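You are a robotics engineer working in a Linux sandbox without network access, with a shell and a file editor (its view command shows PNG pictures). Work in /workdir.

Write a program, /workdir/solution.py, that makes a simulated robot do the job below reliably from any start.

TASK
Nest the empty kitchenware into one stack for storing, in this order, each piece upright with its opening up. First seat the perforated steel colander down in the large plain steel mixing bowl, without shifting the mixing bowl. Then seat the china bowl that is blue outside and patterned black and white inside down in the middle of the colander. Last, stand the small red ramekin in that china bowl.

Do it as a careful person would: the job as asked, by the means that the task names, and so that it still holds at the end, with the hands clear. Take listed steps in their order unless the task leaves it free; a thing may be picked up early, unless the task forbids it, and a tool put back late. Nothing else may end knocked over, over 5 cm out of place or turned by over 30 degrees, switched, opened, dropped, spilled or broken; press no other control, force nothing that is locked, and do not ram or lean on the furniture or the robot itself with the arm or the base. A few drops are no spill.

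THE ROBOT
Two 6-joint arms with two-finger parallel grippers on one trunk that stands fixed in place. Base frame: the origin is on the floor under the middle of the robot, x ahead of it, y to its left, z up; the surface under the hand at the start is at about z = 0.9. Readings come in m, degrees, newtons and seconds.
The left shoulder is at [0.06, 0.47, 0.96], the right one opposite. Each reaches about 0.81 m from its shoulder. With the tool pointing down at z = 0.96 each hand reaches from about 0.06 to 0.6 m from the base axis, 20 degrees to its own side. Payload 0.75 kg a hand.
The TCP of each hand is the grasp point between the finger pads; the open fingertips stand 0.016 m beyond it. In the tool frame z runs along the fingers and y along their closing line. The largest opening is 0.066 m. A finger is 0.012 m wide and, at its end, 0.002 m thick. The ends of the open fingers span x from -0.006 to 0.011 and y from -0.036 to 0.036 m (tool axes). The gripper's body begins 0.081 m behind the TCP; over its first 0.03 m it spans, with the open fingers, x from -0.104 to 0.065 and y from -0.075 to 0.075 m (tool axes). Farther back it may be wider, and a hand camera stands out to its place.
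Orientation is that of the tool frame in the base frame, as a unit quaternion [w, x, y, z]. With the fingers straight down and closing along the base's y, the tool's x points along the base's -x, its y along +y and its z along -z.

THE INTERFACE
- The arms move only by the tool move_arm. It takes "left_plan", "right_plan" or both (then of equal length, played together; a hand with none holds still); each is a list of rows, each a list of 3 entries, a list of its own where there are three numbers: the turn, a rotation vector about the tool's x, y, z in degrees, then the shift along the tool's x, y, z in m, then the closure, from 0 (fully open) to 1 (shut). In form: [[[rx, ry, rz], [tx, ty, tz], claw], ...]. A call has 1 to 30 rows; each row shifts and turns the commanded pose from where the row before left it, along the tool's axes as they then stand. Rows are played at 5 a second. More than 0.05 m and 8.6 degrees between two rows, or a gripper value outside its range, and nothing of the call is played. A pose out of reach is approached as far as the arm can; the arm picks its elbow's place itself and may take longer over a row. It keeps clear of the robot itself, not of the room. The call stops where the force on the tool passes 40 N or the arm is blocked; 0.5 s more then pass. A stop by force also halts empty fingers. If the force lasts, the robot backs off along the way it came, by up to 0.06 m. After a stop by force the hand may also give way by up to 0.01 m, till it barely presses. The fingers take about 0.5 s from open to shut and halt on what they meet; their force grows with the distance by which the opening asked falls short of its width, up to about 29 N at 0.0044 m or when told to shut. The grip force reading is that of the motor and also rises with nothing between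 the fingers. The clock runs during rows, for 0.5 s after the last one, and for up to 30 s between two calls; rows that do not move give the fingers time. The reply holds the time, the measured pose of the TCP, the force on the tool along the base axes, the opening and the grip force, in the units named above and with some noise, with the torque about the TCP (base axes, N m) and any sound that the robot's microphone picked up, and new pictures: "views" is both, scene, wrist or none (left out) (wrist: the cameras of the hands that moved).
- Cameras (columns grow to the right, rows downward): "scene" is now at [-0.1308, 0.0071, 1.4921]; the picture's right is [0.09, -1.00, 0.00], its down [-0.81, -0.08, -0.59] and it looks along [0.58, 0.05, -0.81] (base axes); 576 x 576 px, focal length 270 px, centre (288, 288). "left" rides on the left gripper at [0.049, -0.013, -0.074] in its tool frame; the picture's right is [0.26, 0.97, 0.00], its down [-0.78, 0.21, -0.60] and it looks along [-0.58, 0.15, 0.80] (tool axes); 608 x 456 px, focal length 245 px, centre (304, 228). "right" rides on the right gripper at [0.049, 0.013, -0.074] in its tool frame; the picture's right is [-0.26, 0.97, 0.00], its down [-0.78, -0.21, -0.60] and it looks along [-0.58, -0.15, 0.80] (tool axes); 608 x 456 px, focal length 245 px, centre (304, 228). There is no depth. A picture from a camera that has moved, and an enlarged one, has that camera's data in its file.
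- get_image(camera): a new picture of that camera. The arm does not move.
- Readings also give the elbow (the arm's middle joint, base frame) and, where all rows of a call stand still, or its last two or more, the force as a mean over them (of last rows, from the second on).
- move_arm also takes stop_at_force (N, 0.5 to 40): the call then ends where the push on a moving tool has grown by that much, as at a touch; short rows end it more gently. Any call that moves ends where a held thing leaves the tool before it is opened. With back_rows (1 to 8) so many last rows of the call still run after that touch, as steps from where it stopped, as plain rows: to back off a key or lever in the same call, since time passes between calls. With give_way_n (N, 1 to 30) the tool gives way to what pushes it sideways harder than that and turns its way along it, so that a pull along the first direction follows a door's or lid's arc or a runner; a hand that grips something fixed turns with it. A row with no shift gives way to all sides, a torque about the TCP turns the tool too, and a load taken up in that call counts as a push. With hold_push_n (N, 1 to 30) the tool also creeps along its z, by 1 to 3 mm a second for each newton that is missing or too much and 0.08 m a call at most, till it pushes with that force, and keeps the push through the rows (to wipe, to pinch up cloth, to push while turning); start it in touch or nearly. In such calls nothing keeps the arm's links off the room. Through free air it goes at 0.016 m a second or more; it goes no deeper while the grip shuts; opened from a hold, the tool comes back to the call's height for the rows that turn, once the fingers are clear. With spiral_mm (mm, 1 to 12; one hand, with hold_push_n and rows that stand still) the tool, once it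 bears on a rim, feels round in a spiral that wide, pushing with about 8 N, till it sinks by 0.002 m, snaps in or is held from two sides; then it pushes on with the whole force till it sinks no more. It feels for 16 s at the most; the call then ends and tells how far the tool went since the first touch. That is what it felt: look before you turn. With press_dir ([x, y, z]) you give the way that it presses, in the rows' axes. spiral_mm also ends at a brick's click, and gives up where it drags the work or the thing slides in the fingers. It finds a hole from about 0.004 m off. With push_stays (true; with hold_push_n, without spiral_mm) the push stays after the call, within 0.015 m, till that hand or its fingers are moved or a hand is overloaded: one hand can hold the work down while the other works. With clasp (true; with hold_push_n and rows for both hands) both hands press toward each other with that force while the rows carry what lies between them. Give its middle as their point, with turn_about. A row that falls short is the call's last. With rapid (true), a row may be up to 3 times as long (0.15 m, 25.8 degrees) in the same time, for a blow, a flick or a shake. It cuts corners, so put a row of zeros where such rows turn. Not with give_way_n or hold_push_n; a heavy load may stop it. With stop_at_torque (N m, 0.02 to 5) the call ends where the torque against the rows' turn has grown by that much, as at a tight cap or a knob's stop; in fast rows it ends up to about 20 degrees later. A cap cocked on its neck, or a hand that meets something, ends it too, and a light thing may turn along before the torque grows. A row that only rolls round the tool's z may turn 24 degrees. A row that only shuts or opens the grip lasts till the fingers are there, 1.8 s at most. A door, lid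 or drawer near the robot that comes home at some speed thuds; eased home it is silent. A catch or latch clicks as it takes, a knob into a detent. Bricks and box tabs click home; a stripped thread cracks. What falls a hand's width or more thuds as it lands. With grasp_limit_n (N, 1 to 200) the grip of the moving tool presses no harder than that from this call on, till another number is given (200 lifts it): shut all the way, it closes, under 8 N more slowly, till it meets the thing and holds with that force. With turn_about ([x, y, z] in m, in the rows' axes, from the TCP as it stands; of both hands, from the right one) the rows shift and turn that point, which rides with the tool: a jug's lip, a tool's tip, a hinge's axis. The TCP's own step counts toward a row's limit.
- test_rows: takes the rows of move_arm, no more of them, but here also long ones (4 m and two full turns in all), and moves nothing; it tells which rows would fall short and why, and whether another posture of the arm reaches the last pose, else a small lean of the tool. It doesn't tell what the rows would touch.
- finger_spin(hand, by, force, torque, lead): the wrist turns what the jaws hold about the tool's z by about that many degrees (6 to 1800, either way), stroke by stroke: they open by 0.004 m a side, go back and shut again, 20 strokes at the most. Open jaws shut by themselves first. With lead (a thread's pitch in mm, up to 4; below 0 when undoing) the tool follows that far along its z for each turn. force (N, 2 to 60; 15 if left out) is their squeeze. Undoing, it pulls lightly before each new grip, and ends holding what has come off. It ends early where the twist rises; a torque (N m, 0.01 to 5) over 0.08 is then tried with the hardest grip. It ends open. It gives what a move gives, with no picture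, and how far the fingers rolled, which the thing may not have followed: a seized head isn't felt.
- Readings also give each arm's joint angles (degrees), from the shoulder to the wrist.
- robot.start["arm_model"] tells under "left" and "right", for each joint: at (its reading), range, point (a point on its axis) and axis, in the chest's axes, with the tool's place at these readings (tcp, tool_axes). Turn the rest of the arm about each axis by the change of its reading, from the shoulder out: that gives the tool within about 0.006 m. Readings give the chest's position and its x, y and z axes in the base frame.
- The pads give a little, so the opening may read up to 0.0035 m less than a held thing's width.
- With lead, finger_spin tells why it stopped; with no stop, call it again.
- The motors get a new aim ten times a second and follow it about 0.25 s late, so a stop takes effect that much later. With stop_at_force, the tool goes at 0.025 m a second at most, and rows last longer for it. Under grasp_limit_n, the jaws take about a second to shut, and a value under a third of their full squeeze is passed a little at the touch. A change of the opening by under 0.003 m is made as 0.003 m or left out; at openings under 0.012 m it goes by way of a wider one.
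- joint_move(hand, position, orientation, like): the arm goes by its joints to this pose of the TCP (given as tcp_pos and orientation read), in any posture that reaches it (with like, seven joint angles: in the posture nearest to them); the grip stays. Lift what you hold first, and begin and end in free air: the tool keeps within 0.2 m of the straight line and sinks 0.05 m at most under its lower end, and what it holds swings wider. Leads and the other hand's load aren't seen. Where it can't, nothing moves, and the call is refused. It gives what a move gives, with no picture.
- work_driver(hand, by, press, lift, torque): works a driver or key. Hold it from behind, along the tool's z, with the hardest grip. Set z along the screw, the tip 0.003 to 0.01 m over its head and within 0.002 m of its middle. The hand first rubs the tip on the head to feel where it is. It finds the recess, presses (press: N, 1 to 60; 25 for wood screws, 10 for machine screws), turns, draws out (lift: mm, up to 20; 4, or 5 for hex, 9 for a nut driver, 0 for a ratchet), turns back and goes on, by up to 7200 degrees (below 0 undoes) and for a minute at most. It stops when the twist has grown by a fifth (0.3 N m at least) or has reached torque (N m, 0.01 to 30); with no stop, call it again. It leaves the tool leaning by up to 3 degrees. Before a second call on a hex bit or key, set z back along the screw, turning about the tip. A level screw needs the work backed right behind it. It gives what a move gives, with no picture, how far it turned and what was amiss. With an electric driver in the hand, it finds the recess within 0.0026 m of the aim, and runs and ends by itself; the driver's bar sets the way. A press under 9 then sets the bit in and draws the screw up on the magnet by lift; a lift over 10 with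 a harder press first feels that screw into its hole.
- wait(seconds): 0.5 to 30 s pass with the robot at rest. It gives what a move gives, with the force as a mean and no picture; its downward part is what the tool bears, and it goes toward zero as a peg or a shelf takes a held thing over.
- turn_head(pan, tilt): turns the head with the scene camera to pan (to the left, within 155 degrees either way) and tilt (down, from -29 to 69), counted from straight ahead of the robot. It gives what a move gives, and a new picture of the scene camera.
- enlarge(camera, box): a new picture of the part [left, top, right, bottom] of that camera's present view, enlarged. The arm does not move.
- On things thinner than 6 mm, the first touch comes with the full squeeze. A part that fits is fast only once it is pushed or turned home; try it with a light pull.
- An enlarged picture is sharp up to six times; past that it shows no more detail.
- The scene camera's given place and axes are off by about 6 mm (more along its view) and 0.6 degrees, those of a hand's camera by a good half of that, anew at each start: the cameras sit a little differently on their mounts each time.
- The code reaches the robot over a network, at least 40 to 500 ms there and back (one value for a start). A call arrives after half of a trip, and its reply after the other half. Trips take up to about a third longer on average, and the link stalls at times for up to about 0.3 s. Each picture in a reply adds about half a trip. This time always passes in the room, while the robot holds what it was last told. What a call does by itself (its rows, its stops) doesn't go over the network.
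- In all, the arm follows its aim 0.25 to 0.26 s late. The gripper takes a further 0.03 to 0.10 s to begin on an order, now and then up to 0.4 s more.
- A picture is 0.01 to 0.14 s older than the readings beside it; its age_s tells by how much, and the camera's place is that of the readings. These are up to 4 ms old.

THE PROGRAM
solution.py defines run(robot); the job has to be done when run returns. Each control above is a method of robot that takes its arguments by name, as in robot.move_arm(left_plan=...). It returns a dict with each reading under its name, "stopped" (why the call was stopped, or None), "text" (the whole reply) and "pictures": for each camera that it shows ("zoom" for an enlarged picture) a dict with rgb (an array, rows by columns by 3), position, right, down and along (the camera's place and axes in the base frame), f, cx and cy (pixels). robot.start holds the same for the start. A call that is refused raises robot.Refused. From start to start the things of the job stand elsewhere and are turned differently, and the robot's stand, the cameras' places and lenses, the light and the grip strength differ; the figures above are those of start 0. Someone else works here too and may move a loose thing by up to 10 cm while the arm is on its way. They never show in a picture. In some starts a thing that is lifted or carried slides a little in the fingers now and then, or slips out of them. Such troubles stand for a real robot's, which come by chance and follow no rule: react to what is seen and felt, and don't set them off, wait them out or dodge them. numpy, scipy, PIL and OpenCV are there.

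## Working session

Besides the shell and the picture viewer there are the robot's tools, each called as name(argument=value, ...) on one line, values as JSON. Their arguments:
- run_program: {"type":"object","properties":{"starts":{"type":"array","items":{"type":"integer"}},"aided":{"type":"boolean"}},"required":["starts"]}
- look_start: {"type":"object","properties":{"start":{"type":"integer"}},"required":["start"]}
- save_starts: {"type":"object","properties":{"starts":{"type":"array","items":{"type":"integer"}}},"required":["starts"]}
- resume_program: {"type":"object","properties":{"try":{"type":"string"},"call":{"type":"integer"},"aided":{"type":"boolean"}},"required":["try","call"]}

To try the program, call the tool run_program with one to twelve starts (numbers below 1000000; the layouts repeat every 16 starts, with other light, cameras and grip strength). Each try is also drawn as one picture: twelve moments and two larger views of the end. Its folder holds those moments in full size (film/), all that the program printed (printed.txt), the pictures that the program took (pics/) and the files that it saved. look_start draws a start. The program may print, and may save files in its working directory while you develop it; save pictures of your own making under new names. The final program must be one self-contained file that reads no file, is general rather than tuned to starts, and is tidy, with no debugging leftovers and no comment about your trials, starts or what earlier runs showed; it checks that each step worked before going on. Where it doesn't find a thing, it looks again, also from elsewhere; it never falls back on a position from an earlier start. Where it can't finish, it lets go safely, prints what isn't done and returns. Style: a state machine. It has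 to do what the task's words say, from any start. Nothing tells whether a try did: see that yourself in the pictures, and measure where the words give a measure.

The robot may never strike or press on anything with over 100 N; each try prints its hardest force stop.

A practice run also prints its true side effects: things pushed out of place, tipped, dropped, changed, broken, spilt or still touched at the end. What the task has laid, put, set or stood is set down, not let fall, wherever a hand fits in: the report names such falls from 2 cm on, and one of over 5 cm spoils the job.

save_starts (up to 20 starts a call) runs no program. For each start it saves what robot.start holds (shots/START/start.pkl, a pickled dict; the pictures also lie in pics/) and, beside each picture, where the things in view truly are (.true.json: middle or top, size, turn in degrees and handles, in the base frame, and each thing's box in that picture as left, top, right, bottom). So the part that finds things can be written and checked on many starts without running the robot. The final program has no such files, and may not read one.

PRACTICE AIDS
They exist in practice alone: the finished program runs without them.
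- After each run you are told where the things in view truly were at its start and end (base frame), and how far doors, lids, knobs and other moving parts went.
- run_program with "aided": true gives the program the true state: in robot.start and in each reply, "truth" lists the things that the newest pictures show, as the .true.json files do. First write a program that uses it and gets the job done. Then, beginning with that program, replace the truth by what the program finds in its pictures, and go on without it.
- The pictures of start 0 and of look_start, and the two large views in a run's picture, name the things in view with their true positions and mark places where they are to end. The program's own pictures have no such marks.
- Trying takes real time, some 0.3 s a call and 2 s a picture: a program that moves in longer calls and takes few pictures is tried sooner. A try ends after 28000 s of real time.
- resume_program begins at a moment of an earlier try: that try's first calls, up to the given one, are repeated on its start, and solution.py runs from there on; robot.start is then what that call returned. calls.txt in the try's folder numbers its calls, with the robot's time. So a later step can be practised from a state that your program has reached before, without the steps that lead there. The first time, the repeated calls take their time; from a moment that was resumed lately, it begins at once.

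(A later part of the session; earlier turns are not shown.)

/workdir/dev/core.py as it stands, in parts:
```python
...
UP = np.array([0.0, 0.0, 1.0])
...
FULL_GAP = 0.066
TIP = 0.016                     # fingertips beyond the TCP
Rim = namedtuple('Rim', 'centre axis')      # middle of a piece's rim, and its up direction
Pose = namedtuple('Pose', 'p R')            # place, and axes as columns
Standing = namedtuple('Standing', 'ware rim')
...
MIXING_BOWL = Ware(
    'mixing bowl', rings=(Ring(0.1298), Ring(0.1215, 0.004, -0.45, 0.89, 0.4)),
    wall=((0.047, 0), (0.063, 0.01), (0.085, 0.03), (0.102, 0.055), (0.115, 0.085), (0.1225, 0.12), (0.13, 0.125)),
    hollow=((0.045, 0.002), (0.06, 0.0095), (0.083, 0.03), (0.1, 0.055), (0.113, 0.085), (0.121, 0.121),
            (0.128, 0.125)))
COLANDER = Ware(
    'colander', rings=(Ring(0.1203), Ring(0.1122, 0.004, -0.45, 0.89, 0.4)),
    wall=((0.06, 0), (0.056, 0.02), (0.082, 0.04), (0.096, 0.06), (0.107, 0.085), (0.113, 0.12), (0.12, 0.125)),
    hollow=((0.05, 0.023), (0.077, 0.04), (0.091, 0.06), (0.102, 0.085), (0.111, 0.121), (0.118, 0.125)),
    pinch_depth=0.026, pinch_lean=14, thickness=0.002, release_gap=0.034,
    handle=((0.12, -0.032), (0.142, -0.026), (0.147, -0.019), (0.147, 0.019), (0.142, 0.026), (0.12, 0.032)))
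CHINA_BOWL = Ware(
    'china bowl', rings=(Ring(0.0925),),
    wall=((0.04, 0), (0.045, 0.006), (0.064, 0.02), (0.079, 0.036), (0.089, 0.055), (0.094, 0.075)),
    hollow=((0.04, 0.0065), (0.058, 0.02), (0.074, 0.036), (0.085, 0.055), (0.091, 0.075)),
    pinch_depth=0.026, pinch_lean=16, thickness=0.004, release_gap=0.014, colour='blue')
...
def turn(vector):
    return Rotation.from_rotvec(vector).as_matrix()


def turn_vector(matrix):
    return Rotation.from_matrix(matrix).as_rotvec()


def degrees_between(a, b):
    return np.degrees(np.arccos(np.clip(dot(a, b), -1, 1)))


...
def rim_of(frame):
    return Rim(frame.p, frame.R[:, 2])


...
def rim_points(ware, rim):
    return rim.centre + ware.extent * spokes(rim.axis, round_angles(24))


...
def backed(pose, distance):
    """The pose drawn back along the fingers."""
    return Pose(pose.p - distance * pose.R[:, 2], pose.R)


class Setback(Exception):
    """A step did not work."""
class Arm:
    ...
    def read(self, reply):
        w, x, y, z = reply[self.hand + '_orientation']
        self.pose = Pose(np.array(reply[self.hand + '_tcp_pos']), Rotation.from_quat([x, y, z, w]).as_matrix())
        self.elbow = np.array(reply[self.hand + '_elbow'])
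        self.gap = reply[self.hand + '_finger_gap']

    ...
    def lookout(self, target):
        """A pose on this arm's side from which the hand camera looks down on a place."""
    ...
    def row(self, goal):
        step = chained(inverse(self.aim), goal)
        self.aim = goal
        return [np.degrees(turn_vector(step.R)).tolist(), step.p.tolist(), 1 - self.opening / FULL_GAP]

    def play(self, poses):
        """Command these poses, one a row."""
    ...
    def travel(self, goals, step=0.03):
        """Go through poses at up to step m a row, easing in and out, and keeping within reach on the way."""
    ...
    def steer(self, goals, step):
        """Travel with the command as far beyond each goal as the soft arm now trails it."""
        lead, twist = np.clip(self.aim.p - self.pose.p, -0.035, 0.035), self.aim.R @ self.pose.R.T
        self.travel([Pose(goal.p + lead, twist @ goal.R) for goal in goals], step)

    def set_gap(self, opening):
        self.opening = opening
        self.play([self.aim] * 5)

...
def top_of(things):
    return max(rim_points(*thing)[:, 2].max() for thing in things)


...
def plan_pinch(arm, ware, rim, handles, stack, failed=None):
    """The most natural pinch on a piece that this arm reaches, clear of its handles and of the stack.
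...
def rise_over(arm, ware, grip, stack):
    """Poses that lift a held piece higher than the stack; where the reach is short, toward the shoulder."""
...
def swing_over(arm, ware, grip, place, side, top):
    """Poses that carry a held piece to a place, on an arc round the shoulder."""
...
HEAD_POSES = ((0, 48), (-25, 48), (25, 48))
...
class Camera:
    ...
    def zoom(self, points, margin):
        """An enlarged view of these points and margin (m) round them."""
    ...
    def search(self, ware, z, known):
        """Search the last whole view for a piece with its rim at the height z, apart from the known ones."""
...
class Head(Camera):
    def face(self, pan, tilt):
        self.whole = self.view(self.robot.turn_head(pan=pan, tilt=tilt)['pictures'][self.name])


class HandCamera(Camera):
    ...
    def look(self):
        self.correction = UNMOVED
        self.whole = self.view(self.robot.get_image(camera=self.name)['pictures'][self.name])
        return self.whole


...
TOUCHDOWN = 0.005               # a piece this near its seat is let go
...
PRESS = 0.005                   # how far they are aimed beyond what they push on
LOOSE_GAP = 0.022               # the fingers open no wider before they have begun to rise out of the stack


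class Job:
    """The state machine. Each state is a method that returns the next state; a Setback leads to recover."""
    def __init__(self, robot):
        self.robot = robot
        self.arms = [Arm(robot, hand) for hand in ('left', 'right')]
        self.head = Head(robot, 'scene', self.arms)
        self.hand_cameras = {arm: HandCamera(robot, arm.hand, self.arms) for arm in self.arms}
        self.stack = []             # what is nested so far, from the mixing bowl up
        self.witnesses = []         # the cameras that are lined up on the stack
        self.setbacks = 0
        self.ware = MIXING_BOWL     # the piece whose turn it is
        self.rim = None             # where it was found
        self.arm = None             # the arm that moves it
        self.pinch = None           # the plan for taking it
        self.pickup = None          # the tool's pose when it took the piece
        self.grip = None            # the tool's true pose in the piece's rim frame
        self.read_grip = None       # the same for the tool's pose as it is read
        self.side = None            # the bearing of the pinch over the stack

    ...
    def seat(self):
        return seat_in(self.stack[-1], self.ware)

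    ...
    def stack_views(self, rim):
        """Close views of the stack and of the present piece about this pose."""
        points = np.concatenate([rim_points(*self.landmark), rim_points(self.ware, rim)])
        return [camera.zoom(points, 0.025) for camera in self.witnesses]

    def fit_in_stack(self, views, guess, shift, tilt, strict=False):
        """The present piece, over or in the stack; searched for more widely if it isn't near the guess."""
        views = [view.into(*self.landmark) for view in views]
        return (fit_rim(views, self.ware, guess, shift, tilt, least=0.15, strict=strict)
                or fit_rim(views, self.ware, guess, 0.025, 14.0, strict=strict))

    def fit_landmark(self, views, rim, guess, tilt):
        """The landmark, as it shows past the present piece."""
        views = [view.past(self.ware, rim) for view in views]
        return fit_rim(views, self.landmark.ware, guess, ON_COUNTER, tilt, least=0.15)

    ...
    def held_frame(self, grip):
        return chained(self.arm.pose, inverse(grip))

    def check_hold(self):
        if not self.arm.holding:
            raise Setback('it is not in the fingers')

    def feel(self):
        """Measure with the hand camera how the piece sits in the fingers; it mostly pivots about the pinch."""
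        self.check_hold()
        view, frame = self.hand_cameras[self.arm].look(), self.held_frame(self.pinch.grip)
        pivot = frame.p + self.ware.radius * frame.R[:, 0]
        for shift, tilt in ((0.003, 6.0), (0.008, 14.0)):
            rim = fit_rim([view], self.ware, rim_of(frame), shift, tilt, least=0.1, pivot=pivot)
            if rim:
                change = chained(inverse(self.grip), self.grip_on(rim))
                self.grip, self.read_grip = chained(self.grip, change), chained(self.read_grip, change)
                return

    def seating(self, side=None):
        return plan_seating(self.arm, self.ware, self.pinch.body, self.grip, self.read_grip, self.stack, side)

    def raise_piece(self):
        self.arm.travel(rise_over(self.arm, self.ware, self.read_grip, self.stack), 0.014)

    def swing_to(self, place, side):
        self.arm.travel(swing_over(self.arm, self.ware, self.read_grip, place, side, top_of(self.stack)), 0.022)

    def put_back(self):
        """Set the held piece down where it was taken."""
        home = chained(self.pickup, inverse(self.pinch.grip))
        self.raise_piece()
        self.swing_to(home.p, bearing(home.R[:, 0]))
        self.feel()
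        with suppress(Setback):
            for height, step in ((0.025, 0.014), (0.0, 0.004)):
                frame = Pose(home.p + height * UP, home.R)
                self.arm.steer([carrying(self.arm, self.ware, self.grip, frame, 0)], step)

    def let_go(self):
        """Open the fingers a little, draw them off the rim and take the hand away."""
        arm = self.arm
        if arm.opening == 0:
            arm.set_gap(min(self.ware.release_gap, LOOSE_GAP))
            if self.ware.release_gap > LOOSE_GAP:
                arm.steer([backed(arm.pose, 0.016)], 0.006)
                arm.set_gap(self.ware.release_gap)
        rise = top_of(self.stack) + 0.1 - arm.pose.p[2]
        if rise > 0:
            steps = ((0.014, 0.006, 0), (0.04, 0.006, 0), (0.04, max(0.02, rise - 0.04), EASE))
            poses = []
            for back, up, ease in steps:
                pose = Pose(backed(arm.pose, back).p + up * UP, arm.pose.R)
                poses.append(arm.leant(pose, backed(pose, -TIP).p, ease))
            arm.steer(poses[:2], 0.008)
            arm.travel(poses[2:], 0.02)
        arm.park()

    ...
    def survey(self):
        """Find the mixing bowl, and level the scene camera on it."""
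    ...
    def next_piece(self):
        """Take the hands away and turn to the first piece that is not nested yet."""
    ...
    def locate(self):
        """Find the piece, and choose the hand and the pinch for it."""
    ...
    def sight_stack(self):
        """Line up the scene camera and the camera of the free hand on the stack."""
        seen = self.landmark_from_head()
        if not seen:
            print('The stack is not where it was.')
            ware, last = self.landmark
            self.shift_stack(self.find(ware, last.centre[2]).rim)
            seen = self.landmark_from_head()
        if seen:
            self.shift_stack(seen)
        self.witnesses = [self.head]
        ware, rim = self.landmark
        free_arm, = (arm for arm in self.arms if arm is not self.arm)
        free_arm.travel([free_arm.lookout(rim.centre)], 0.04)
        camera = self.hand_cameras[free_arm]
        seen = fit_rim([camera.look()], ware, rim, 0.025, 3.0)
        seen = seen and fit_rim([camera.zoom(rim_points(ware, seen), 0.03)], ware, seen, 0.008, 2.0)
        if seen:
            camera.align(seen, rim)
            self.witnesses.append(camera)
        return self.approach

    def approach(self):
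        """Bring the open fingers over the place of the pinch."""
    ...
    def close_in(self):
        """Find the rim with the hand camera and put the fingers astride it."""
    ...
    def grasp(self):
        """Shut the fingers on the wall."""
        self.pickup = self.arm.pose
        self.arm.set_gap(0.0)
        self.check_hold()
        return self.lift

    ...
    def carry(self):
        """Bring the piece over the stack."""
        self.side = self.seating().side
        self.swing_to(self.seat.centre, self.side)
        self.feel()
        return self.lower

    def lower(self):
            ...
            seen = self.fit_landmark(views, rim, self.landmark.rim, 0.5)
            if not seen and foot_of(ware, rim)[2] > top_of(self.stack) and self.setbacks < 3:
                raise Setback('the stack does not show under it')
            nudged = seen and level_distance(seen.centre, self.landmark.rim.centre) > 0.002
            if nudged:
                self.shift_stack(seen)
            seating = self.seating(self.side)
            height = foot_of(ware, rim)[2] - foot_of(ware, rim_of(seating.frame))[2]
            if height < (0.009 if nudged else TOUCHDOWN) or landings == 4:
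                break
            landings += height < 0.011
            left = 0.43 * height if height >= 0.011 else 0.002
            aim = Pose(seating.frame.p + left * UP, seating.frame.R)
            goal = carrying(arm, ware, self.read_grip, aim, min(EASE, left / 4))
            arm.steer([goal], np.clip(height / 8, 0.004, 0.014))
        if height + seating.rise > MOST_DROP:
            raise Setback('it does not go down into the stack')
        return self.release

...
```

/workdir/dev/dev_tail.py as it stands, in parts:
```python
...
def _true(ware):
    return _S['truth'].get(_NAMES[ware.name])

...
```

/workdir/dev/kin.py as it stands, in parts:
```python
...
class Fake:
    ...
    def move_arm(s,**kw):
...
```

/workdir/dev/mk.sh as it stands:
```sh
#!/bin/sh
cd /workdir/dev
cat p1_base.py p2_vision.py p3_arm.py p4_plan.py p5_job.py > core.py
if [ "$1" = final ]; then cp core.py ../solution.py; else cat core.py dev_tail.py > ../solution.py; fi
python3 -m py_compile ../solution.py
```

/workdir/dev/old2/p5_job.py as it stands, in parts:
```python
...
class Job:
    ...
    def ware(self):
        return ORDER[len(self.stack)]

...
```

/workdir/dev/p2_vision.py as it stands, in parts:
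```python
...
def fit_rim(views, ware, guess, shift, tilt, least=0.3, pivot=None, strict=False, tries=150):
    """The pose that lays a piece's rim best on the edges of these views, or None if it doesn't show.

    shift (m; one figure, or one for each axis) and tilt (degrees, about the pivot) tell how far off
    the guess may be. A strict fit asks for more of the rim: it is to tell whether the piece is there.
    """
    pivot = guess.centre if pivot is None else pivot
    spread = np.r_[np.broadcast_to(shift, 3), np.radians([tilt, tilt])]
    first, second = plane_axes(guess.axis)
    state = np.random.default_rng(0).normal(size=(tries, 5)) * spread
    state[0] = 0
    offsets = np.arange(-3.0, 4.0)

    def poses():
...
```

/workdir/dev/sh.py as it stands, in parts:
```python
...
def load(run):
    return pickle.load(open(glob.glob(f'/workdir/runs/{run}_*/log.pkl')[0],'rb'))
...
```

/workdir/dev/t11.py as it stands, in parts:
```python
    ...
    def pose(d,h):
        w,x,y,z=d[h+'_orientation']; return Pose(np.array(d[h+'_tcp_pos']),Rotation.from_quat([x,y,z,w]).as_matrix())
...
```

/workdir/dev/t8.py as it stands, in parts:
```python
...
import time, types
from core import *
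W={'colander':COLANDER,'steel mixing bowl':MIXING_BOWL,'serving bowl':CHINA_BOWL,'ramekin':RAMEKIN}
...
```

```bash
cd /workdir/dev; cat > t44.py <<'E'
import glob,re,pickle,sys,numpy as np
A=[];B=[]
for f in sorted(glob.glob('../runs/0[0-9][0-9]_*/dev.txt')):
    name=f.split('/')[2].replace('start','')
    if int(name[:3])<8 or int(name[:3]) in (13,14,17): continue
    L=open(f).read().split('\n')
    try: F=pickle.load(open(f.replace('dev.txt','log.pkl'),'rb'))['fits']
    except Exception: continue
    for i,l in enumerate(L):
        if l.startswith('== lower'):
            w=l.split()[2]; lags=[]; zs=[]; first=None; hs=[]
            for x in L[i+1:]:
                if x.startswith('=='): end=x.split()[1]; break
                m=re.match(r'   #(\d+) fit (\w+) \w+ s=([\d.]+) move',x)
                if m and first is None and m.group(2)==w[:3]:
                    q=[y for y in F if y['n']==int(m.group(1)) and y['ware'][:3]==w[:3] and y['ok']][0]
                    d=np.linalg.norm(q['rim'][0]-q['guess'][0])*1000; a=np.degrees(np.arccos(q['rim'][1]@q['guess'][1]))
                    first=(round(d),round(a),float(m.group(3)),q['shift'])
                m=re.match(r'   #\d+ [lr] t=\S+ p=\[(.*?)\] lag=\[(.*?)\]',x)
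                if m: lags.append(float(m.group(2).split()[2])); zs.append(float(m.group(1).split()[2]))
                m=re.search(r'now \[(.*?)\]',x)
                if m: hs.append(round(float(m.group(1).split()[2])))
            if first: A.append((first,name,w))
            if lags: B.append((max(lags),name,w,[round(v) for v in lags],hs,end))
print('shift'); [print(' ',*a) for a in sorted(A,key=lambda a:-a[0][0])[:12]]
print('tilt'); [print(' ',*a) for a in sorted(A,key=lambda a:-a[0][1])[:10]]
print('score'); [print(' ',*a) for a in sorted([a for a in A if a[2]!='colander'],key=lambda a:a[0][2])[:10]]
print('lag',len(B)); [print(' ',*b) for b in sorted(B,reverse=True)[:16]]
E
python3 t44.py
```

```text
shift
  (47, 22, 0.56, 0.025) 018_1000 ramekin
  (44, 23, 0.51, 0.025) 018_1000 ramekin
  (43, 12, 0.76, 0.014) 012_108 colander
  (37, 8, 0.59, 0.014) 018_1000 ramekin
  (31, 7, 0.65, 0.014) 012_110 colander
  (29, 14, 0.7, 0.014) 010_17 colander
  (28, 12, 0.78, 0.014) 012_109 china
  (27, 5, 0.77, 0.014) 010_17 china
  (26, 5, 0.79, 0.014) 010_19 china
  (26, 9, 0.65, 0.014) 012_100 colander
  (25, 5, 0.73, 0.014) 008_31 china
  (25, 7, 0.87, 0.014) 010_17 china
tilt
  (44, 23, 0.51, 0.025) 018_1000 ramekin
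  (47, 22, 0.56, 0.025) 018_1000 ramekin
  (22, 14, 0.78, 0.025) 008_30 china
  (29, 14, 0.7, 0.014) 010_17 colander
  (20, 12, 0.89, 0.014) 009_46 china
  (14, 12, 0.72, 0.014) 011_46 colander
  (24, 12, 0.82, 0.014) 011_62 china
  (43, 12, 0.76, 0.014) 012_108 colander
  (28, 12, 0.78, 0.014) 012_109 china
  (24, 12, 0.64, 0.014) 015_100 colander
score
  (44, 23, 0.51, 0.025) 018_1000 ramekin
  (13, 2, 0.54, 0.014) 012_110 china
  (47, 22, 0.56, 0.025) 018_1000 ramekin
  (16, 5, 0.58, 0.014) 010_4 ramekin
  (37, 8, 0.59, 0.014) 018_1000 ramekin
  (14, 4, 0.6, 0.014) 015_105 ramekin
  (4, 6, 0.62, 0.014) 015_106 ramekin
  (13, 10, 0.64, 0.014) 008_18 china
  (12, 3, 0.64, 0.014) 010_4 china
  (21, 8, 0.65, 0.014) 015_102 china
lag 171
  65.1 010_17 china [-16, 14, 30, 47, 53, 52, 52, 52, 53, 53, 53, 54, 59, 65] [168, 58, 55, 39, 32, 30, 29, 29, 29, 30, 30, 30, 31, 37] recover
  54.8 018_1000 ramekin [5, 16, 36, 48, 49, 55] [174, 94, 51, 39, 31, 28] recover
  50.7 018_1000 ramekin [1, 13, 34, 46, 48, 51] [169, 88, 50, 36, 29, 26] recover
  48.1 018_1000 ramekin [-15, 0, 8, 21, 32, 44, 48] [152, 67, 44, 28, 26, 22, 22] recover
  7.7 015_102 ramekin [4, 8, 8, 5] [152, 69, 35, 14, 3] recover
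  6.5 015_102 ramekin [6, 1, -4] [143, 68, 24, 4] release
  5.7 011_72 ramekin [2, 6, -10] [137, 72, 35, -3] release
  5.4 009_34 ramekin [5, 3, 4, 4, 4] [140, 67, 27, 13, 7, 1] release
  4.8 015_102 china [5, -2, -8] [135, 55, 17, 2] recover
  4.7 015_106 ramekin [-14, -14, -3, 3, 4, 5] [131, 57, 24, 23, 17, 9, 4] release
  4.7 009_19 china [2, 2, -4, -1, 2, 5] [140, 63, 30, 8, 6, 6, 6] release
  4.2 012_102 ramekin [4, -7, -11] [130, 63, 12, 1] release
  4.2 009_19 ramekin [-13, -14, -9, -2, 4, 2] [132, 47, 20, 14, 14, 12, 2] release
  4.0 008_31 ramekin [4, 2, -9] [150, 67, 26, 0] release
  3.8 011_22 ramekin [4, -1, -8] [158, 67, 23, 3] release
  3.8 010_39 ramekin [-13, -4, 1, 4, 3] [128, 55, 36, 20, 12, 5] release
```

```bash
cd /workdir/dev; for d in 0.026 0.032; do sed "s/^from core import \*/import core,dataclasses\nobject.__setattr__(core.CHINA_BOWL,'pinch_depth',$d)\nobject.__setattr__(core.CHINA_BOWL,'pinch_lean',16 if $d<.03 else 18)\nfrom core import */" t8.py > t8b.py; echo depth $d; python3 t8b.py | cut -d'|' -f2 | tail -16 | paste - - ; done
```

```text
depth 0.026
 r off  60 lean 16 skew  -0 side   0 tip  8 dr  0 dz  7 top  0/ 8 	 r off  75 lean 16 skew  -0 side   0 tip  8 dr  0 dz  7 top  0/ 0 
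 r off  60 lean 15 skew  18 side -30 tip  9 dr  0 dz 13 top  2/10 	 r off  70 lean 16 skew  -0 side   0 tip  8 dr  0 dz  7 top  0/ 0 
 r off  50 lean 16 skew  -0 side   0 tip  8 dr  0 dz  7 top  0/ 7 	 r off  55 lean 16 skew  -0 side   0 tip  8 dr  0 dz  7 top  0/ 0 
 r off  75 lean 16 skew  -0 side   0 tip  8 dr  0 dz  7 top  0/ 0 	 r off  75 lean 16 skew  -0 side   0 tip  8 dr  0 dz  7 top  0/ 0 
 r off  75 lean 16 skew  -0 side   0 tip  8 dr  0 dz  7 top  0/ 0 	 r off  70 lean 16 skew  -0 side   0 tip  8 dr  0 dz  7 top  0/ 0 
 r off  75 lean 16 skew  -0 side   0 tip  8 dr  0 dz  7 top  0/ 0 	 r off  65 lean 16 skew  -0 side   0 tip  8 dr  0 dz  7 top  0/ 0 
 r off  65 lean 16 skew  -0 side   0 tip  8 dr  0 dz  7 top  0/ 6 	 r off  70 lean 16 skew  -0 side   0 tip  8 dr  0 dz  7 top  0/ 0 
 r off  65 lean 16 skew   9 side -20 tip  8 dr  0 dz  7 top  0/11 	 r off  65 lean 16 skew  -0 side   0 tip  8 dr  0 dz  7 top  0/ 0 
depth 0.032
 r off  60 lean 18 skew  -0 side   0 tip  9 dr  0 dz 13 top  0/ 6 	 r off  75 lean 18 skew  -0 side   0 tip  9 dr  0 dz 13 top  0/ 0 
 r off  60 lean 17 skew  18 side -20 tip  9 dr  0 dz 14 top  1/ 8 	 r off  70 lean 18 skew  -0 side   0 tip  9 dr  0 dz 13 top  0/ 0 
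 r off  50 lean 18 skew  -0 side   0 tip  9 dr  0 dz 13 top  0/ 5 	 r off  55 lean 18 skew  -0 side   0 tip  9 dr  0 dz 13 top  0/ 0 
 r off  75 lean 18 skew  -0 side   0 tip  9 dr  0 dz 13 top  0/ 0 	 r off  75 lean 18 skew  -0 side   0 tip  9 dr  0 dz 13 top  0/ 0 
 r off  75 lean 18 skew  -0 side   0 tip  9 dr  0 dz 13 top  0/ 0 	 r off  70 lean 18 skew  -0 side   0 tip  9 dr  0 dz 13 top  0/ 0 
 r off  75 lean 18 skew  -0 side   0 tip  9 dr  0 dz 13 top  0/ 0 	 r off  65 lean 18 skew  -0 side   0 tip  9 dr  0 dz 13 top  0/ 0 
 r off  65 lean 18 skew  -0 side   0 tip  9 dr  0 dz 13 top  0/ 4 	 r off  70 lean 18 skew  -0 side   0 tip  9 dr  0 dz 13 top  0/ 0 
 r off  65 lean 18 skew   9 side -10 tip  9 dr  0 dz 13 top  0/ 9 	 r off  65 lean 18 skew  -0 side   0 tip  9 dr  0 dz 13 top  0/ 0 
```

```bash
cd /workdir/dev; cat > exp_margin.py <<'E'

ORDER = (MIXING_BOWL, CHINA_BOWL)
def _exp(self):
    self.survey(); self.next_piece()
    for depth, lean in ((0.026, 16), (0.032, 18), (0.020, 14), (0.029, 17)):
        object.__setattr__(CHINA_BOWL, 'pinch_depth', depth); object.__setattr__(CHINA_BOWL, 'pinch_lean', lean)
        try:
            self.rim = None
            self.locate(); self.approach(); self.close_in(); self.grasp()
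            arm = self.arm; up = Pose(self.pickup.p + 0.05 * UP, self.pickup.R)
            arm.steer([up], 0.014)
            res = []
            for lim in (200, 22, 19, 17, 15, 13, 11, 9):
                h = arm.hand + '_plan'
                r = self.robot.move_arm(**{h: [arm.row(Pose(arm.aim.p + d * UP, arm.aim.R)) for d in (0, .007, .007, -.007, -.007, 0, 0)]}, grasp_limit_n=lim)
                arm.read(r); self.feel(); g = self.grip
                res.append(f"{r[arm.hand + '_grasp_force']:.0f}N:g{arm.gap*1000:.1f},d{-(g.p+TIP*g.R[:,2])[2]*1000:.0f},l{np.degrees(np.arcsin(-g.R[0,2])):.0f}")
                if arm.gap > 0.0115 or np.degrees(np.arcsin(-g.R[0,2])) > 36: break
            print(f'D{depth*1000:.0f}', *res)
            arm.steer([self.pickup], 0.005)
            self.robot.move_arm(**{h: [arm.row(arm.aim)]}, grasp_limit_n=200)
        except Setback as e:
            print('setback', str(e)[:60])
        self.let_go()
Job.run = _exp
E
cat core.py dev_tail.py exp_margin.py | sed 's/\[-900:\]/[-1500:]/' > ../solution.py
```

```text
(no output)
```

run_program(starts=[1001,102,104], aided=true)

```text
start 1001: the program ran to its end; ended at 193 s after 122 calls; force stops 0; side effects: none; picture: runs/019_start1001/film.png
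truly, at the start (base frame, m): colander middle [0.41, 0.28, 0.962], turned -90.0 degrees; steel mixing bowl middle [0.4, 0.0, 0.962], turned -90.0 degrees; serving bowl middle [0.331, -0.352, 0.937], turned -52.0 degrees; ramekin middle [0.652, -0.199, 0.923], turned 77.0 degrees; hot plate knob middle [0.57, 0.487, 0.942], turned to -90.0 degrees (shut -90.0, open 90.0); tea towel middle [0.365, 0.811, 0.903], its own corners [[0.265, 0.684, 0.901], [0.271, 0.684, 0.903], [0.27, 0.692, 0.904], [0.267, 0.695, 0.907]], 26% lying open; left table drawer middle [0.449, 0.59, 0.765], slid to 0.0 (shut 0.0, open 0.34); saucepan middle [0.664, 0.598, 1.032], turned 142.0 degrees
truly, at the end (base frame, m): colander middle [0.41, 0.28, 0.962], turned -90.0 degrees; steel mixing bowl middle [0.4, 0.0, 0.962], turned -90.0 degrees; serving bowl middle [0.347, -0.326, 0.937], turned -62.0 degrees; ramekin middle [0.652, -0.199, 0.923], turned 77.0 degrees; pork rind middle [0.555, -0.475, 0.946], turned -73.0 degrees; pork rind middle [0.581, -0.476, 0.957], turned -104.0 degrees; hot plate knob middle [0.57, 0.487, 0.942], turned to -90.0 degrees (shut -90.0, open 90.0); pork rind middle [0.581, -0.485, 0.939], turned -68.0 degrees; pork rind middle [0.587, -0.517, 0.931], turned -36.0 degrees; pork rind middle [0.6, -0.529, 0.95], turned -49.0 degrees; pork rind middle [0.604, -0.442, 0.945], turned -147.0 degrees; pork rind middle [0.608, -0.417, 0.948], turned -142.0 degrees; pork rind middle [0.604, -0.465, 0.933], turned -166.0 degrees; pork rind middle [0.621, -0.493, 0.958], turned 22.0 degrees; pork rind middle [0.613, -0.508, 0.941], turned -25.0 degrees; large glass bowl middle [0.615, -0.475, 0.938], turned -90.0 degrees
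truly, parts that move: hot plate knob turns from -90 (shut) to 90 (open) degrees: -90 at the start, -90 to -90 on the way, -90 at the end; left table drawer slides from 0 (shut) to 340 (open) mm: 0 at the start, 0 to 0 on the way, 0 at the end; right table drawer slides from 0 (shut) to 340 (open) mm: 0 at the start, 0 to 0 on the way, 0 at the end
D26 22N:g7.6,d26,l21 22N:g7.6,d27,l14 22N:g7.6,d28,l13 22N:g7.6,d28,l13 14N:g7.7,d26,l21 14N:g7.7,d27,l13 13N:g10.8,d22,l30 8N:g13.0,d17,l35
D32 22N:g7.7,d32,l22 22N:g7.7,d32,l22 22N:g7.7,d32,l22 23N:g7.7,d32,l22 14N:g7.9,d32,l22 14N:g7.9,d32,l23 11N:g13.0,d26,l38
D20 22N:g4.3,d20,l24 22N:g4.3,d19,l24 22N:g4.3,d20,l24 22N:g4.3,d20,l24 14N:g5.8,d18,l29 14N:g5.8,d18,l29 11N:g6.5,d16,l33 9N:g6.7,d15,l35
D29 22N:g4.7,d21,l32 22N:g4.7,d21,l32 23N:g4.7,d21,l32 22N:g4.5,d21,l32 14N:g4.9,d21,l33 13N:g4.7,d21,l32 11N:g4.7,d21,l32 8N:g4.7,d21,l32

start 102: the program ran to its end; ended at 188 s after 103 calls; force stops 0; side effects: none; picture: runs/019_start102/film.png
truly, at the start (base frame, m): colander middle [0.41, 0.18, 0.962], turned -90.0 degrees; steel mixing bowl middle [0.4, -0.1, 0.962], turned -90.0 degrees; serving bowl middle [0.368, -0.43, 0.937], turned 78.0 degrees; ramekin middle [0.668, -0.308, 0.923], turned -177.0 degrees; hot plate knob middle [0.57, 0.387, 0.942], turned to -90.0 degrees (shut -90.0, open 90.0); tea towel middle [0.365, 0.711, 0.903], its own corners [[0.265, 0.584, 0.901], [0.271, 0.584, 0.903], [0.27, 0.592, 0.904], [0.267, 0.595, 0.907]], 26% lying open; left table drawer middle [0.449, 0.49, 0.765], slid to 0.0 (shut 0.0, open 0.34); saucepan middle [0.664, 0.498, 1.032], turned 142.0 degrees; blender lid middle [0.695, -0.099, 1.248], turned 89.0 degrees; clear filler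 cap middle [0.695, -0.098, 1.245], turned 89.0 degrees; blender speed dial middle [0.599, -0.084, 0.948], turned to -60.0 degrees (shut -60.0, open 60.0); blender jar middle [0.695, -0.111, 1.138], turned 89.0 degrees
truly, at the end (base frame, m): colander middle [0.41, 0.18, 0.962], turned -90.0 degrees; steel mixing bowl middle [0.4, -0.1, 0.962], turned -90.0 degrees; serving bowl middle [0.391, -0.336, 0.937], turned 97.0 degrees; ramekin middle [0.668, -0.308, 0.923], turned -177.0 degrees; hot plate knob middle [0.57, 0.387, 0.942], turned to -90.0 degrees (shut -90.0, open 90.0); tea towel middle [0.365, 0.711, 0.903], its own corners [[0.265, 0.584, 0.901], [0.271, 0.584, 0.903], [0.27, 0.592, 0.904], [0.267, 0.595, 0.907]], 26% lying open; pork rind middle [0.581, -0.576, 0.957], turned -104.0 degrees; pork rind middle [0.586, -0.53, 0.934], turned -150.0 degrees; pork rind middle [0.608, -0.517, 0.948], turned -142.0 degrees; pork rind middle [0.604, -0.542, 0.945], turned -147.0 degrees; pork rind middle [0.604, -0.565, 0.933], turned -166.0 degrees; pork rind middle [0.587, -0.617, 0.931], turned -36.0 degrees; pork rind middle [0.621, -0.593, 0.958], turned 22.0 degrees; pork rind middle [0.6, -0.629, 0.95], turned -49.0 degrees; large glass bowl middle [0.615, -0.575, 0.938], turned -90.0 degrees; pork rind middle [0.619, -0.58, 0.941], turned 174.0 degrees
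truly, parts that move: hot plate knob turns from -90 (shut) to 90 (open) degrees: -90 at the start, -90 to -90 on the way, -90 at the end; left table drawer slides from 0 (shut) to 340 (open) mm: 0 at the start, 0 to 0 on the way, 0 at the end; blender speed dial turns from -60 (shut) to 60 (open) degrees: -60 at the start, -60 to -60 on the way, -60 at the end; right table drawer slides from 0 (shut) to 340 (open) mm: 0 at the start, 0 to 0 on the way, 0 at the end
D26 33N:g6.3,d25,l16 20N:g8.4,d27,l24 20N:g8.4,d24,l24 17N:g8.6,d24,l24 17N:g8.6,d26,l28 12N:g5.3,d21,l30 12N:g5.5,d21,l30 10N:g5.7,d20,l31
setback it is not in the fingers
D20 33N:g6.5,d20,l14 21N:g8.2,d19,l21 22N:g8.2,d19,l21 18N:g8.6,d19,l23 16N:g8.6,d19,l23 13N:g5.7,d16,l31 10N:g5.9,d16,l31 9N:g5.9,d16,l31
D29 33N:g7.6,d28,l21 21N:g8.0,d28,l22 22N:g8.0,d28,l22 18N:g8.2,d28,l23 17N:g8.2,d28,l23 14N:g8.4,d27,l23 13N:g11.8,d25,l33

start 104: the program ran to its end; ended at 174 s after 120 calls; force stops 0; side effects: none; picture: runs/019_start104/film.png
truly, at the start (base frame, m): colander middle [0.41, 0.23, 0.962], turned -90.0 degrees; steel mixing bowl middle [0.4, -0.05, 0.962], turned -90.0 degrees; serving bowl middle [0.39, -0.369, 0.937], turned 27.0 degrees; ramekin middle [0.644, -0.27, 0.923], turned 148.0 degrees; hot plate knob middle [0.57, 0.437, 0.942], turned to -90.0 degrees (shut -90.0, open 90.0); tea towel middle [0.365, 0.761, 0.903], its own corners [[0.265, 0.634, 0.901], [0.271, 0.634, 0.903], [0.27, 0.642, 0.904], [0.267, 0.645, 0.907]], 26% lying open; left table drawer middle [0.449, 0.54, 0.765], slid to 0.0 (shut 0.0, open 0.34); saucepan middle [0.664, 0.548, 1.032], turned 142.0 degrees; blender pulse button middle [0.603, -0.08, 0.949], slid to -0.0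 (shut 0.0, open 0.003); blender lid middle [0.695, -0.049, 1.248], turned 89.0 degrees; clear filler cap middle [0.695, -0.048, 1.245], turned 89.0 degrees
truly, at the end (base frame, m): colander middle [0.41, 0.23, 0.962], turned -90.0 degrees; steel mixing bowl middle [0.4, -0.05, 0.962], turned -90.0 degrees; serving bowl middle [0.364, -0.396, 0.937], turned 41.0 degrees; ramekin middle [0.644, -0.27, 0.923], turned 148.0 degrees; pork rind middle [0.555, -0.525, 0.946], turned -73.0 degrees; pork rind middle [0.581, -0.526, 0.957], turned -104.0 degrees; hot plate knob middle [0.57, 0.437, 0.942], turned to -90.0 degrees (shut -90.0, open 90.0); pork rind middle [0.586, -0.48, 0.934], turned -150.0 degrees; pork rind middle [0.581, -0.535, 0.939], turned -68.0 degrees; pork rind middle [0.608, -0.467, 0.948], turned -142.0 degrees; pork rind middle [0.604, -0.492, 0.945], turned -147.0 degrees; pork rind middle [0.587, -0.567, 0.931], turned -36.0 degrees; pork rind middle [0.604, -0.515, 0.933], turned -166.0 degrees; pork rind middle [0.6, -0.579, 0.95], turned -49.0 degrees; pork rind middle [0.621, -0.543, 0.958], turned 22.0 degrees; pork rind middle [0.619, -0.53, 0.941], turned 174.0 degrees
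truly, parts that move: hot plate knob turns from -90 (shut) to 90 (open) degrees: -90 at the start, -90 to -90 on the way, -90 at the end; left table drawer slides from 0 (shut) to 340 (open) mm: 0 at the start, 0 to 0 on the way, 0 at the end; blender pulse button slides from 0 (shut) to 3 (open) mm: -0 at the start, -0 to -0 on the way, -0 at the end; right table drawer slides from 0 (shut) to 340 (open) mm: 0 at the start, 0 to 0 on the way, 0 at the end
D26 33N:g8.1,d24,l17 22N:g8.6,d25,l19 21N:g8.6,d25,l19 17N:g8.8,d25,l20 17N:g8.8,d25,l20 15N:g9.2,d24,l21 12N:g12.3,d22,l30
D32 33N:g8.2,d30,l17 21N:g8.7,d30,l22 21N:g8.7,d30,l22 17N:g8.8,d31,l22 16N:g8.8,d30,l22 14N:g8.8,d30,l22 14N:g8.8,d31,l22 9N:g12.5,d25,l36
D20 34N:g2.3,d19,l14 20N:g4.6,d16,l25 20N:g4.6,d16,l26 16N:g4.9,d15,l26 17N:g4.9,d15,l26 15N:g5.5,d15,l29 10N:g6.6,d14,l32 6N:g6.2,d14,l31
D29 34N:g7.5,d29,l17 20N:g7.7,d29,l17 20N:g7.7,d28,l20 17N:g7.8,d28,l20 16N:g7.8,d29,l20 14N:g8.2,d28,l21 13N:g11.8,d24,l33
```

```bash
cd /workdir/dev; cat > t45.py <<'E'
import glob,pickle,collections
c=collections.Counter()
for f in sorted(glob.glob('../runs/0[0-9][0-9]_*/log.pkl')):
    name=f.split('/')[2]
    if not 8<=int(name[:3])<19: continue
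    F=pickle.load(open(f,'rb'))['fits']
    for x in F:
        if x.get('state') in('lift','carry'):
            c[x['ware'],x['shift'],x['ok']]+=1
            if not x['ok'] or x['shift']>.003: print(name,x['state'],x['ware'],x['n'],x['shift'],round(x['support'],2),x['truth'] and x['truth']['tilt'])
print(c)
E
python3 t45.py; sed -n 1,60p dev_tail_fault*.py 2>/dev/null | head -5; ls
```

```text
009_start19 carry china bowl 57 0.003 0.37 6
009_start19 carry china bowl 57 0.008 0.46 6
009_start21 carry ramekin 109 0.003 0.45 20
009_start21 carry ramekin 109 0.008 0.74 20
010_start17 lift colander 18 0.003 0.28 17
010_start17 lift colander 18 0.008 0.64 17
010_start19 carry china bowl 78 0.003 0.44 4
010_start19 carry china bowl 78 0.008 0.55 4
010_start29 carry china bowl 52 0.003 0.44 31
010_start29 carry china bowl 52 0.008 0.54 31
010_start47 carry china bowl 53 0.003 0.46 4
010_start47 carry china bowl 53 0.008 0.61 4
Counter({('ramekin', 0.003, True): 125, ('colander', 0.003, True): 115, ('china bowl', 0.003, True): 112, ('china bowl', 0.003, False): 4, ('china bowl', 0.008, True): 3, ('china bowl', 0.008, False): 1, ('ramekin', 0.003, False): 1, ('ramekin', 0.008, True): 1, ('colander', 0.003, False): 1, ('colander', 0.008, True): 1})
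core.py
dev_tail.py
dev_tail_plain.py
e1.py
e2.py
e3.py
exp_margin.py
fv.py
kin.py
lib0.py
mk.sh
mont.py
old1
old2
old3
old4
old5
p1_base.py
p2_vision.py
p3_arm.py
p4_plan.py
p5_job.py
rel.py
sh.py
shifts.py
slips.py
solution_v1.py
summ.py
t1.py
t10.py
t11.py
t12.py
t13.py
t14.py
t15.py
t16.py
t17.py
t18.py
t19.py
t2.py
t20.py
t21.py
t22.py
t23.py
t24.py
t25.py
t3.py
t30.py
t31.py
t32.py
t33.py
t4.py
t40.py
t41.py
t42.py
t43.py
t44.py
t45.py
t5.py
t6.py
t7.py
t8.py
t8b.py
t9.py
tools.py
```

```bash
cd /workdir/dev; mkdir -p old6; cp p*.py old6/; python3 - <<'E'
s=open('p5_job.py').read()
def rep(a,b):
    global s
    assert s.count(a)==1,(s.count(a),a)
    s=s.replace(a,b)
rep('''LOOSE_GAP = 0.022               # the fingers open no wider before they have begun to rise out of the stack
''','''LOOSE_GAP = 0.022               # the fingers open no wider before they have begun to rise out of the stack
PRIED_GAP = 0.012               # a piece that holds the shut fingers farther apart has swung down in them
HELD_UP = 0.013                 # a hand that stays this far above its command rests on something
''')
rep('''        self.pickup = None          # the tool's pose when it took the piece
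''','''        self.way_up = []            # the tool's poses from where it took the piece to the height of the carry
        self.way_over = []          # and from there to the stack and down into it
''')
rep('''            raise Setback('it is not in the fingers')
''','''            raise Setback('it is not in the fingers')
        if self.arm.gap > PRIED_GAP:
            raise Setback('it hangs askew in the fingers')
''')
a=s.index('    def raise_piece(self):'); b=s.index('    def let_go(self):')
s=s[:a]+'''    def put_back(self):
        """Take the held piece back the way it came, higher if it has swung down, and set it where it was taken."""
        arm, way = self.arm, self.way_up + self.way_over
        reached = way[:1 + np.argmin([np.linalg.norm(pose.p - arm.pose.p) for pose in way])]
        up, over = reached[:len(self.way_up)], reached[len(self.way_up):]
        if over:
            sag = self.ware.radius if arm.gap > PRIED_GAP else 0.0
            arm.travel([Pose(pose.p + sag * UP, pose.R) for pose in over[::-1] + up[-1:]], 0.016)
        if up[1:]:
            arm.travel(up[:0:-1], 0.008)
        with suppress(Setback):
            arm.steer(up[:1], 0.004)

'''+s[b:]
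rep('''            arm.set_gap(min(self.ware.release_gap, LOOSE_GAP))
            if self.ware.release_gap > LOOSE_GAP:
                arm.steer([backed(arm.pose, 0.016)], 0.006)
                arm.set_gap(self.ware.release_gap)
''','''            gap = max(self.ware.release_gap, min(arm.gap + 0.005, FULL_GAP))
            if gap > LOOSE_GAP > arm.gap + 0.005:
                arm.set_gap(LOOSE_GAP)
                arm.steer([backed(arm.pose, 0.016)], 0.006)
            arm.set_gap(gap)
''')
rep('''        free_arm.travel([free_arm.lookout(rim.centre)], 0.04)
        camera = self.hand_cameras[free_arm]
        seen = fit_rim([camera.look()], ware, rim, 0.025, 3.0)
        seen = seen and fit_rim([camera.zoom(rim_points(ware, seen), 0.03)], ware, seen, 0.008, 2.0)
''','''        free_arm.opening = FULL_GAP
        free_arm.travel([free_arm.lookout(rim.centre)], 0.04)
        camera = self.hand_cameras[free_arm]
        rough = fit_rim([camera.look()], ware, rim, 0.025, 3.0) or rim
        seen = fit_rim([camera.zoom(rim_points(ware, rough), 0.03)], ware, rim, 0.025, 3.0, strict=True, tries=500)
''')
rep('''        self.pickup = self.arm.pose
''','''        self.way_up, self.way_over = [self.arm.pose], []
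''')
rep('''        self.raise_piece()
        self.feel()
        if backed''','''        self.way_up += rise_over(self.arm, self.ware, self.read_grip, self.stack)
        self.arm.travel(self.way_up[1:], 0.014)
        self.feel()
        if backed''')
rep('''        self.swing_to(self.seat.centre, self.side)
''','''        self.way_over = swing_over(self.arm, self.ware, self.read_grip, self.seat.centre, self.side, top_of(self.stack))
        self.arm.travel(self.way_over, 0.022)
''')
rep('''            self.check_hold()
            guess = rim_of(self.held_frame(self.read_grip))
            views = self.stack_views(guess)
            rim = self.fit_in_stack(views, guess, 0.006 if error else 0.014, 3.0)
            if error and not (rim and np.linalg.norm(rim.centre - guess.centre) < 0.012 + 0.2 * ware.radius):
                rim = guess         # the hand hides it, so the arm's readings must do
            if not rim:
                raise Setback('it does not show over the stack')
''','''            self.check_hold()
            self.way_over.append(arm.pose)
            guess = rim_of(self.held_frame(self.read_grip))
            views = self.stack_views(guess)
            rim = self.followed(views, guess) if error else self.first_seen(views, guess)
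''')
rep('''            if height < (0.009 if nudged else TOUCHDOWN) or landings == 4:
                break
''','''            if arm.pose.p[2] - arm.aim.p[2] > HELD_UP:
                arm.play([arm.pose] * 2)
                break
            if height < (0.009 if nudged else TOUCHDOWN) or landings == 4:
                break
''')
rep('''    def fit_landmark(self, views, rim, guess, tilt):''','''    def first_seen(self, views, guess):
        """The held piece over the stack; if the cameras disagree on it, the scene camera is believed."""
        while views:
            rim = self.fit_in_stack(views, guess, 0.014, 3.0)
            if rim and degrees_between(rim.axis, guess.axis) < 18:
                return rim
            del views[-1], self.witnesses[-1]
        raise Setback('it does not show over the stack')

    def followed(self, views, guess):
        """The held piece on its way down; where the hand hides it, the arm's readings must do."""
        rim = self.fit_in_stack(views, guess, 0.006, 3.0)
        return rim if rim and np.linalg.norm(rim.centre - guess.centre) < 0.012 + 0.2 * self.ware.radius else guess

    def fit_landmark(self, views, rim, guess, tilt):''')
open('p5_job.py','w').write(s)
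s=open('p2_vision.py').read()
rep('''    the guess may be. A strict fit asks for more of the rim: it is to tell whether the piece is there.
''','''    the guess may be; the fit is begun from so many tries within that. A strict fit asks for more of
    the rim: it is to tell whether the piece is there.
''')
open('p2_vision.py','w').write(s)
E
./mk.sh; awk 'length>120' core.py; grep -n "witnesses" p5_job.py
```

```text
131:        self.witnesses = []         # the cameras that are lined up on the stack
196:        self.witnesses = [self.head]
227:        return [camera.zoom(points, 0.025) for camera in self.witnesses]
241:            del views[-1], self.witnesses[-1]
380:        self.witnesses = [self.head]
390:            self.witnesses.append(camera)
```

```bash
cd /workdir/dev; python3 - <<'E'
s=open('p5_job.py').read()
def rep(a,b):
    global s
    assert s.count(a)==1,(s.count(a),a)
    s=s.replace(a,b)
rep('''            gap = max(self.ware.release_gap, min(arm.gap + 0.005, FULL_GAP))
            if gap > LOOSE_GAP > arm.gap + 0.005:
                arm.set_gap(LOOSE_GAP)
                arm.steer([backed(arm.pose, 0.016)], 0.006)
            arm.set_gap(gap)
''','''            least = min(arm.gap + 0.005, FULL_GAP)
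            if self.ware.release_gap > LOOSE_GAP:
                arm.set_gap(max(LOOSE_GAP, least))
                arm.steer([backed(arm.pose, 0.016)], 0.006)
            arm.set_gap(max(self.ware.release_gap, least))
''')
rep("                arm.play([arm.pose] * 2)\n","                arm.travel([arm.pose], 0.014)\n")
rep('''    def first_seen(self, views, guess):
        """The held piece over the stack; if the cameras disagree on it, the scene camera is believed."""
        while views:
            rim = self.fit_in_stack(views, guess, 0.014, 3.0)
            if rim and degrees_between(rim.axis, guess.axis) < 18:
                return rim
            del views[-1], self.witnesses[-1]
        raise Setback('it does not show over the stack')

    def followed(self, views, guess):
        """The held piece on its way down; where the hand hides it, the arm's readings must do."""
        rim = self.fit_in_stack(views, guess, 0.006, 3.0)
        return rim if rim and np.linalg.norm(rim.centre - guess.centre) < 0.012 + 0.2 * self.ware.radius else guess
''','''    def first_sight(self, guess):
        """Views of the held piece over the stack, and its rim; if the cameras disagree, the scene camera's alone."""
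        for cameras in (self.witnesses, [self.head]):
            self.witnesses = cameras
            views = self.stack_views(guess)
            rim = self.fit_in_stack(views, guess, 0.014, 3.0)
            if rim and degrees_between(rim.axis, guess.axis) < 18:
                return views, rim
        raise Setback('it does not show over the stack')

    def next_sight(self, guess):
        """The same on the way down; where the hand hides the piece, the arm's readings must do."""
        views = self.stack_views(guess)
        rim = self.fit_in_stack(views, guess, 0.006, 3.0)
        near = rim and np.linalg.norm(rim.centre - guess.centre) < 0.012 + 0.2 * self.ware.radius
        return views, rim if near else guess
''')
rep('''            views = self.stack_views(guess)
            rim = self.followed(views, guess) if error else self.first_seen(views, guess)
''','''            views, rim = self.next_sight(guess) if error else self.first_sight(guess)
''')
open('p5_job.py','w').write(s)
E
./mk.sh; awk 'length>120' core.py
cat > exp_resume.py <<'E'

_PICK = None
def _preset(job, spy):
    arm = job.arms[1]; arm.opening = 0.0
    print('POSE', arm.pose.p.tolist(), turn_vector(arm.pose.R).tolist(), arm.gap)
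    job.head.face(*HEAD_POSES[0])
    def tr(w): return Rim(np.array(_true(w)['centre']) + w.height / 2 * UP, UP)
    seen = fit_rim([job.head.zoom(rim_points(COLANDER, tr(COLANDER)), 0.03)], COLANDER, tr(COLANDER), 0.01, 2.0)
    job.stack = [Standing(MIXING_BOWL, Rim(np.r_[seen.centre[:2], 1.025], UP)), Standing(COLANDER, seen)]
    job.ware, job.rim, job.setbacks, job.arm = CHINA_BOWL, Rim(np.array([.331, -.352, .975]), UP), 0, arm
    job.pinch = plan_pinch(arm, CHINA_BOWL, job.rim, None, job.stack)
    job.grip = job.read_grip = job.pinch.grip
    job.witnesses = [job.head]
    if _PICK is None:
        job.way_up = [arm.pose]; job.survey = job.lift
    else:
        now = arm.pose; arm.pose = Pose(np.array(_PICK[0]), turn(np.array(_PICK[1])))
        job.way_up = [arm.pose] + rise_over(arm, CHINA_BOWL, job.grip, job.stack); arm.pose = now
        arm.aim = job.way_up[-1]
        if _OVER:
            arm.pose = job.way_up[-1]; job.way_over = swing_over(arm, CHINA_BOWL, job.grip, job.seat.centre, job.seating().side, top_of(job.stack)); arm.pose = now
        job.survey = job.check_hold
_OVER = False
E
cat core.py dev_tail.py exp_resume.py > ../solution.py
```

```text
(no output)
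```

resume_program(try="016_start1001", call=52, aided=true)

```text
start 1001: the program ran to its end; ended at 222 s after 83 calls; force stops 0; side effects: none; picture: runs/020_start1001/film.png
truly, at the start (base frame, m): colander middle [0.41, 0.28, 0.962], turned -90.0 degrees; steel mixing bowl middle [0.4, 0.0, 0.962], turned -90.0 degrees; serving bowl middle [0.331, -0.352, 0.937], turned -52.0 degrees; ramekin middle [0.652, -0.199, 0.923], turned 77.0 degrees; hot plate knob middle [0.57, 0.487, 0.942], turned to -90.0 degrees (shut -90.0, open 90.0); tea towel middle [0.365, 0.811, 0.903], its own corners [[0.265, 0.684, 0.901], [0.271, 0.684, 0.903], [0.27, 0.692, 0.904], [0.267, 0.695, 0.907]], 26% lying open; left table drawer middle [0.449, 0.59, 0.765], slid to 0.0 (shut 0.0, open 0.34); saucepan middle [0.664, 0.598, 1.032], turned 142.0 degrees
truly, at the end (base frame, m): colander middle [0.401, 0.001, 0.974], turned -83.0 degrees; steel mixing bowl middle [0.401, 0.001, 0.962], turned -90.0 degrees; serving bowl middle [0.403, 0.005, 0.971], turned -95.0 degrees; ramekin middle [0.402, 0.005, 0.963], turned 111.0 degrees; pork rind middle [0.581, -0.476, 0.957], turned -104.0 degrees; pork rind middle [0.581, -0.485, 0.939], turned -68.0 degrees; hot plate knob middle [0.57, 0.487, 0.942], turned to -90.0 degrees (shut -90.0, open 90.0); pork rind middle [0.587, -0.517, 0.931], turned -36.0 degrees; pork rind middle [0.6, -0.529, 0.95], turned -49.0 degrees; pork rind middle [0.604, -0.442, 0.945], turned -147.0 degrees; pork rind middle [0.621, -0.493, 0.958], turned 22.0 degrees; pork rind middle [0.613, -0.508, 0.941], turned -25.0 degrees; pork rind middle [0.619, -0.48, 0.941], turned 174.0 degrees; large glass bowl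 middle [0.615, -0.475, 0.938], turned -90.0 degrees; pork rind middle [0.638, -0.454, 0.944], turned 141.0 degrees; pork rind middle [0.634, -0.528, 0.949], turned -23.0 degrees
truly, parts that move: hot plate knob turns from -90 (shut) to 90 (open) degrees: -90 at the start, -90 to -90 on the way, -90 at the end; left table drawer slides from 0 (shut) to 340 (open) mm: 0 at the start, 0 to 0 on the way, 0 at the end; middle table drawer slides from 0 (shut) to 340 (open) mm: 0 at the start, 0 to 0 on the way, 0 at the end; right table drawer slides from 0 (shut) to 340 (open) mm: 0 at the start, 0 to 0 on the way, 0 at the end; blender pulse button slides from 0 (shut) to 3 (open) mm: -0 at the start, -0 to -0 on the way, -0 at the end; blender speed dial turns from -60 (shut) to 60 (open) degrees: -60 at the start, -60 to -60 on the way, -60 at the end
POSE [0.3396, -0.4375, 0.9688] [-0.11784321800146921, 3.0670248053540274, 0.44656377347925175] 0.0076
china bowl: it hangs askew in the fingers
All pieces are nested.
```

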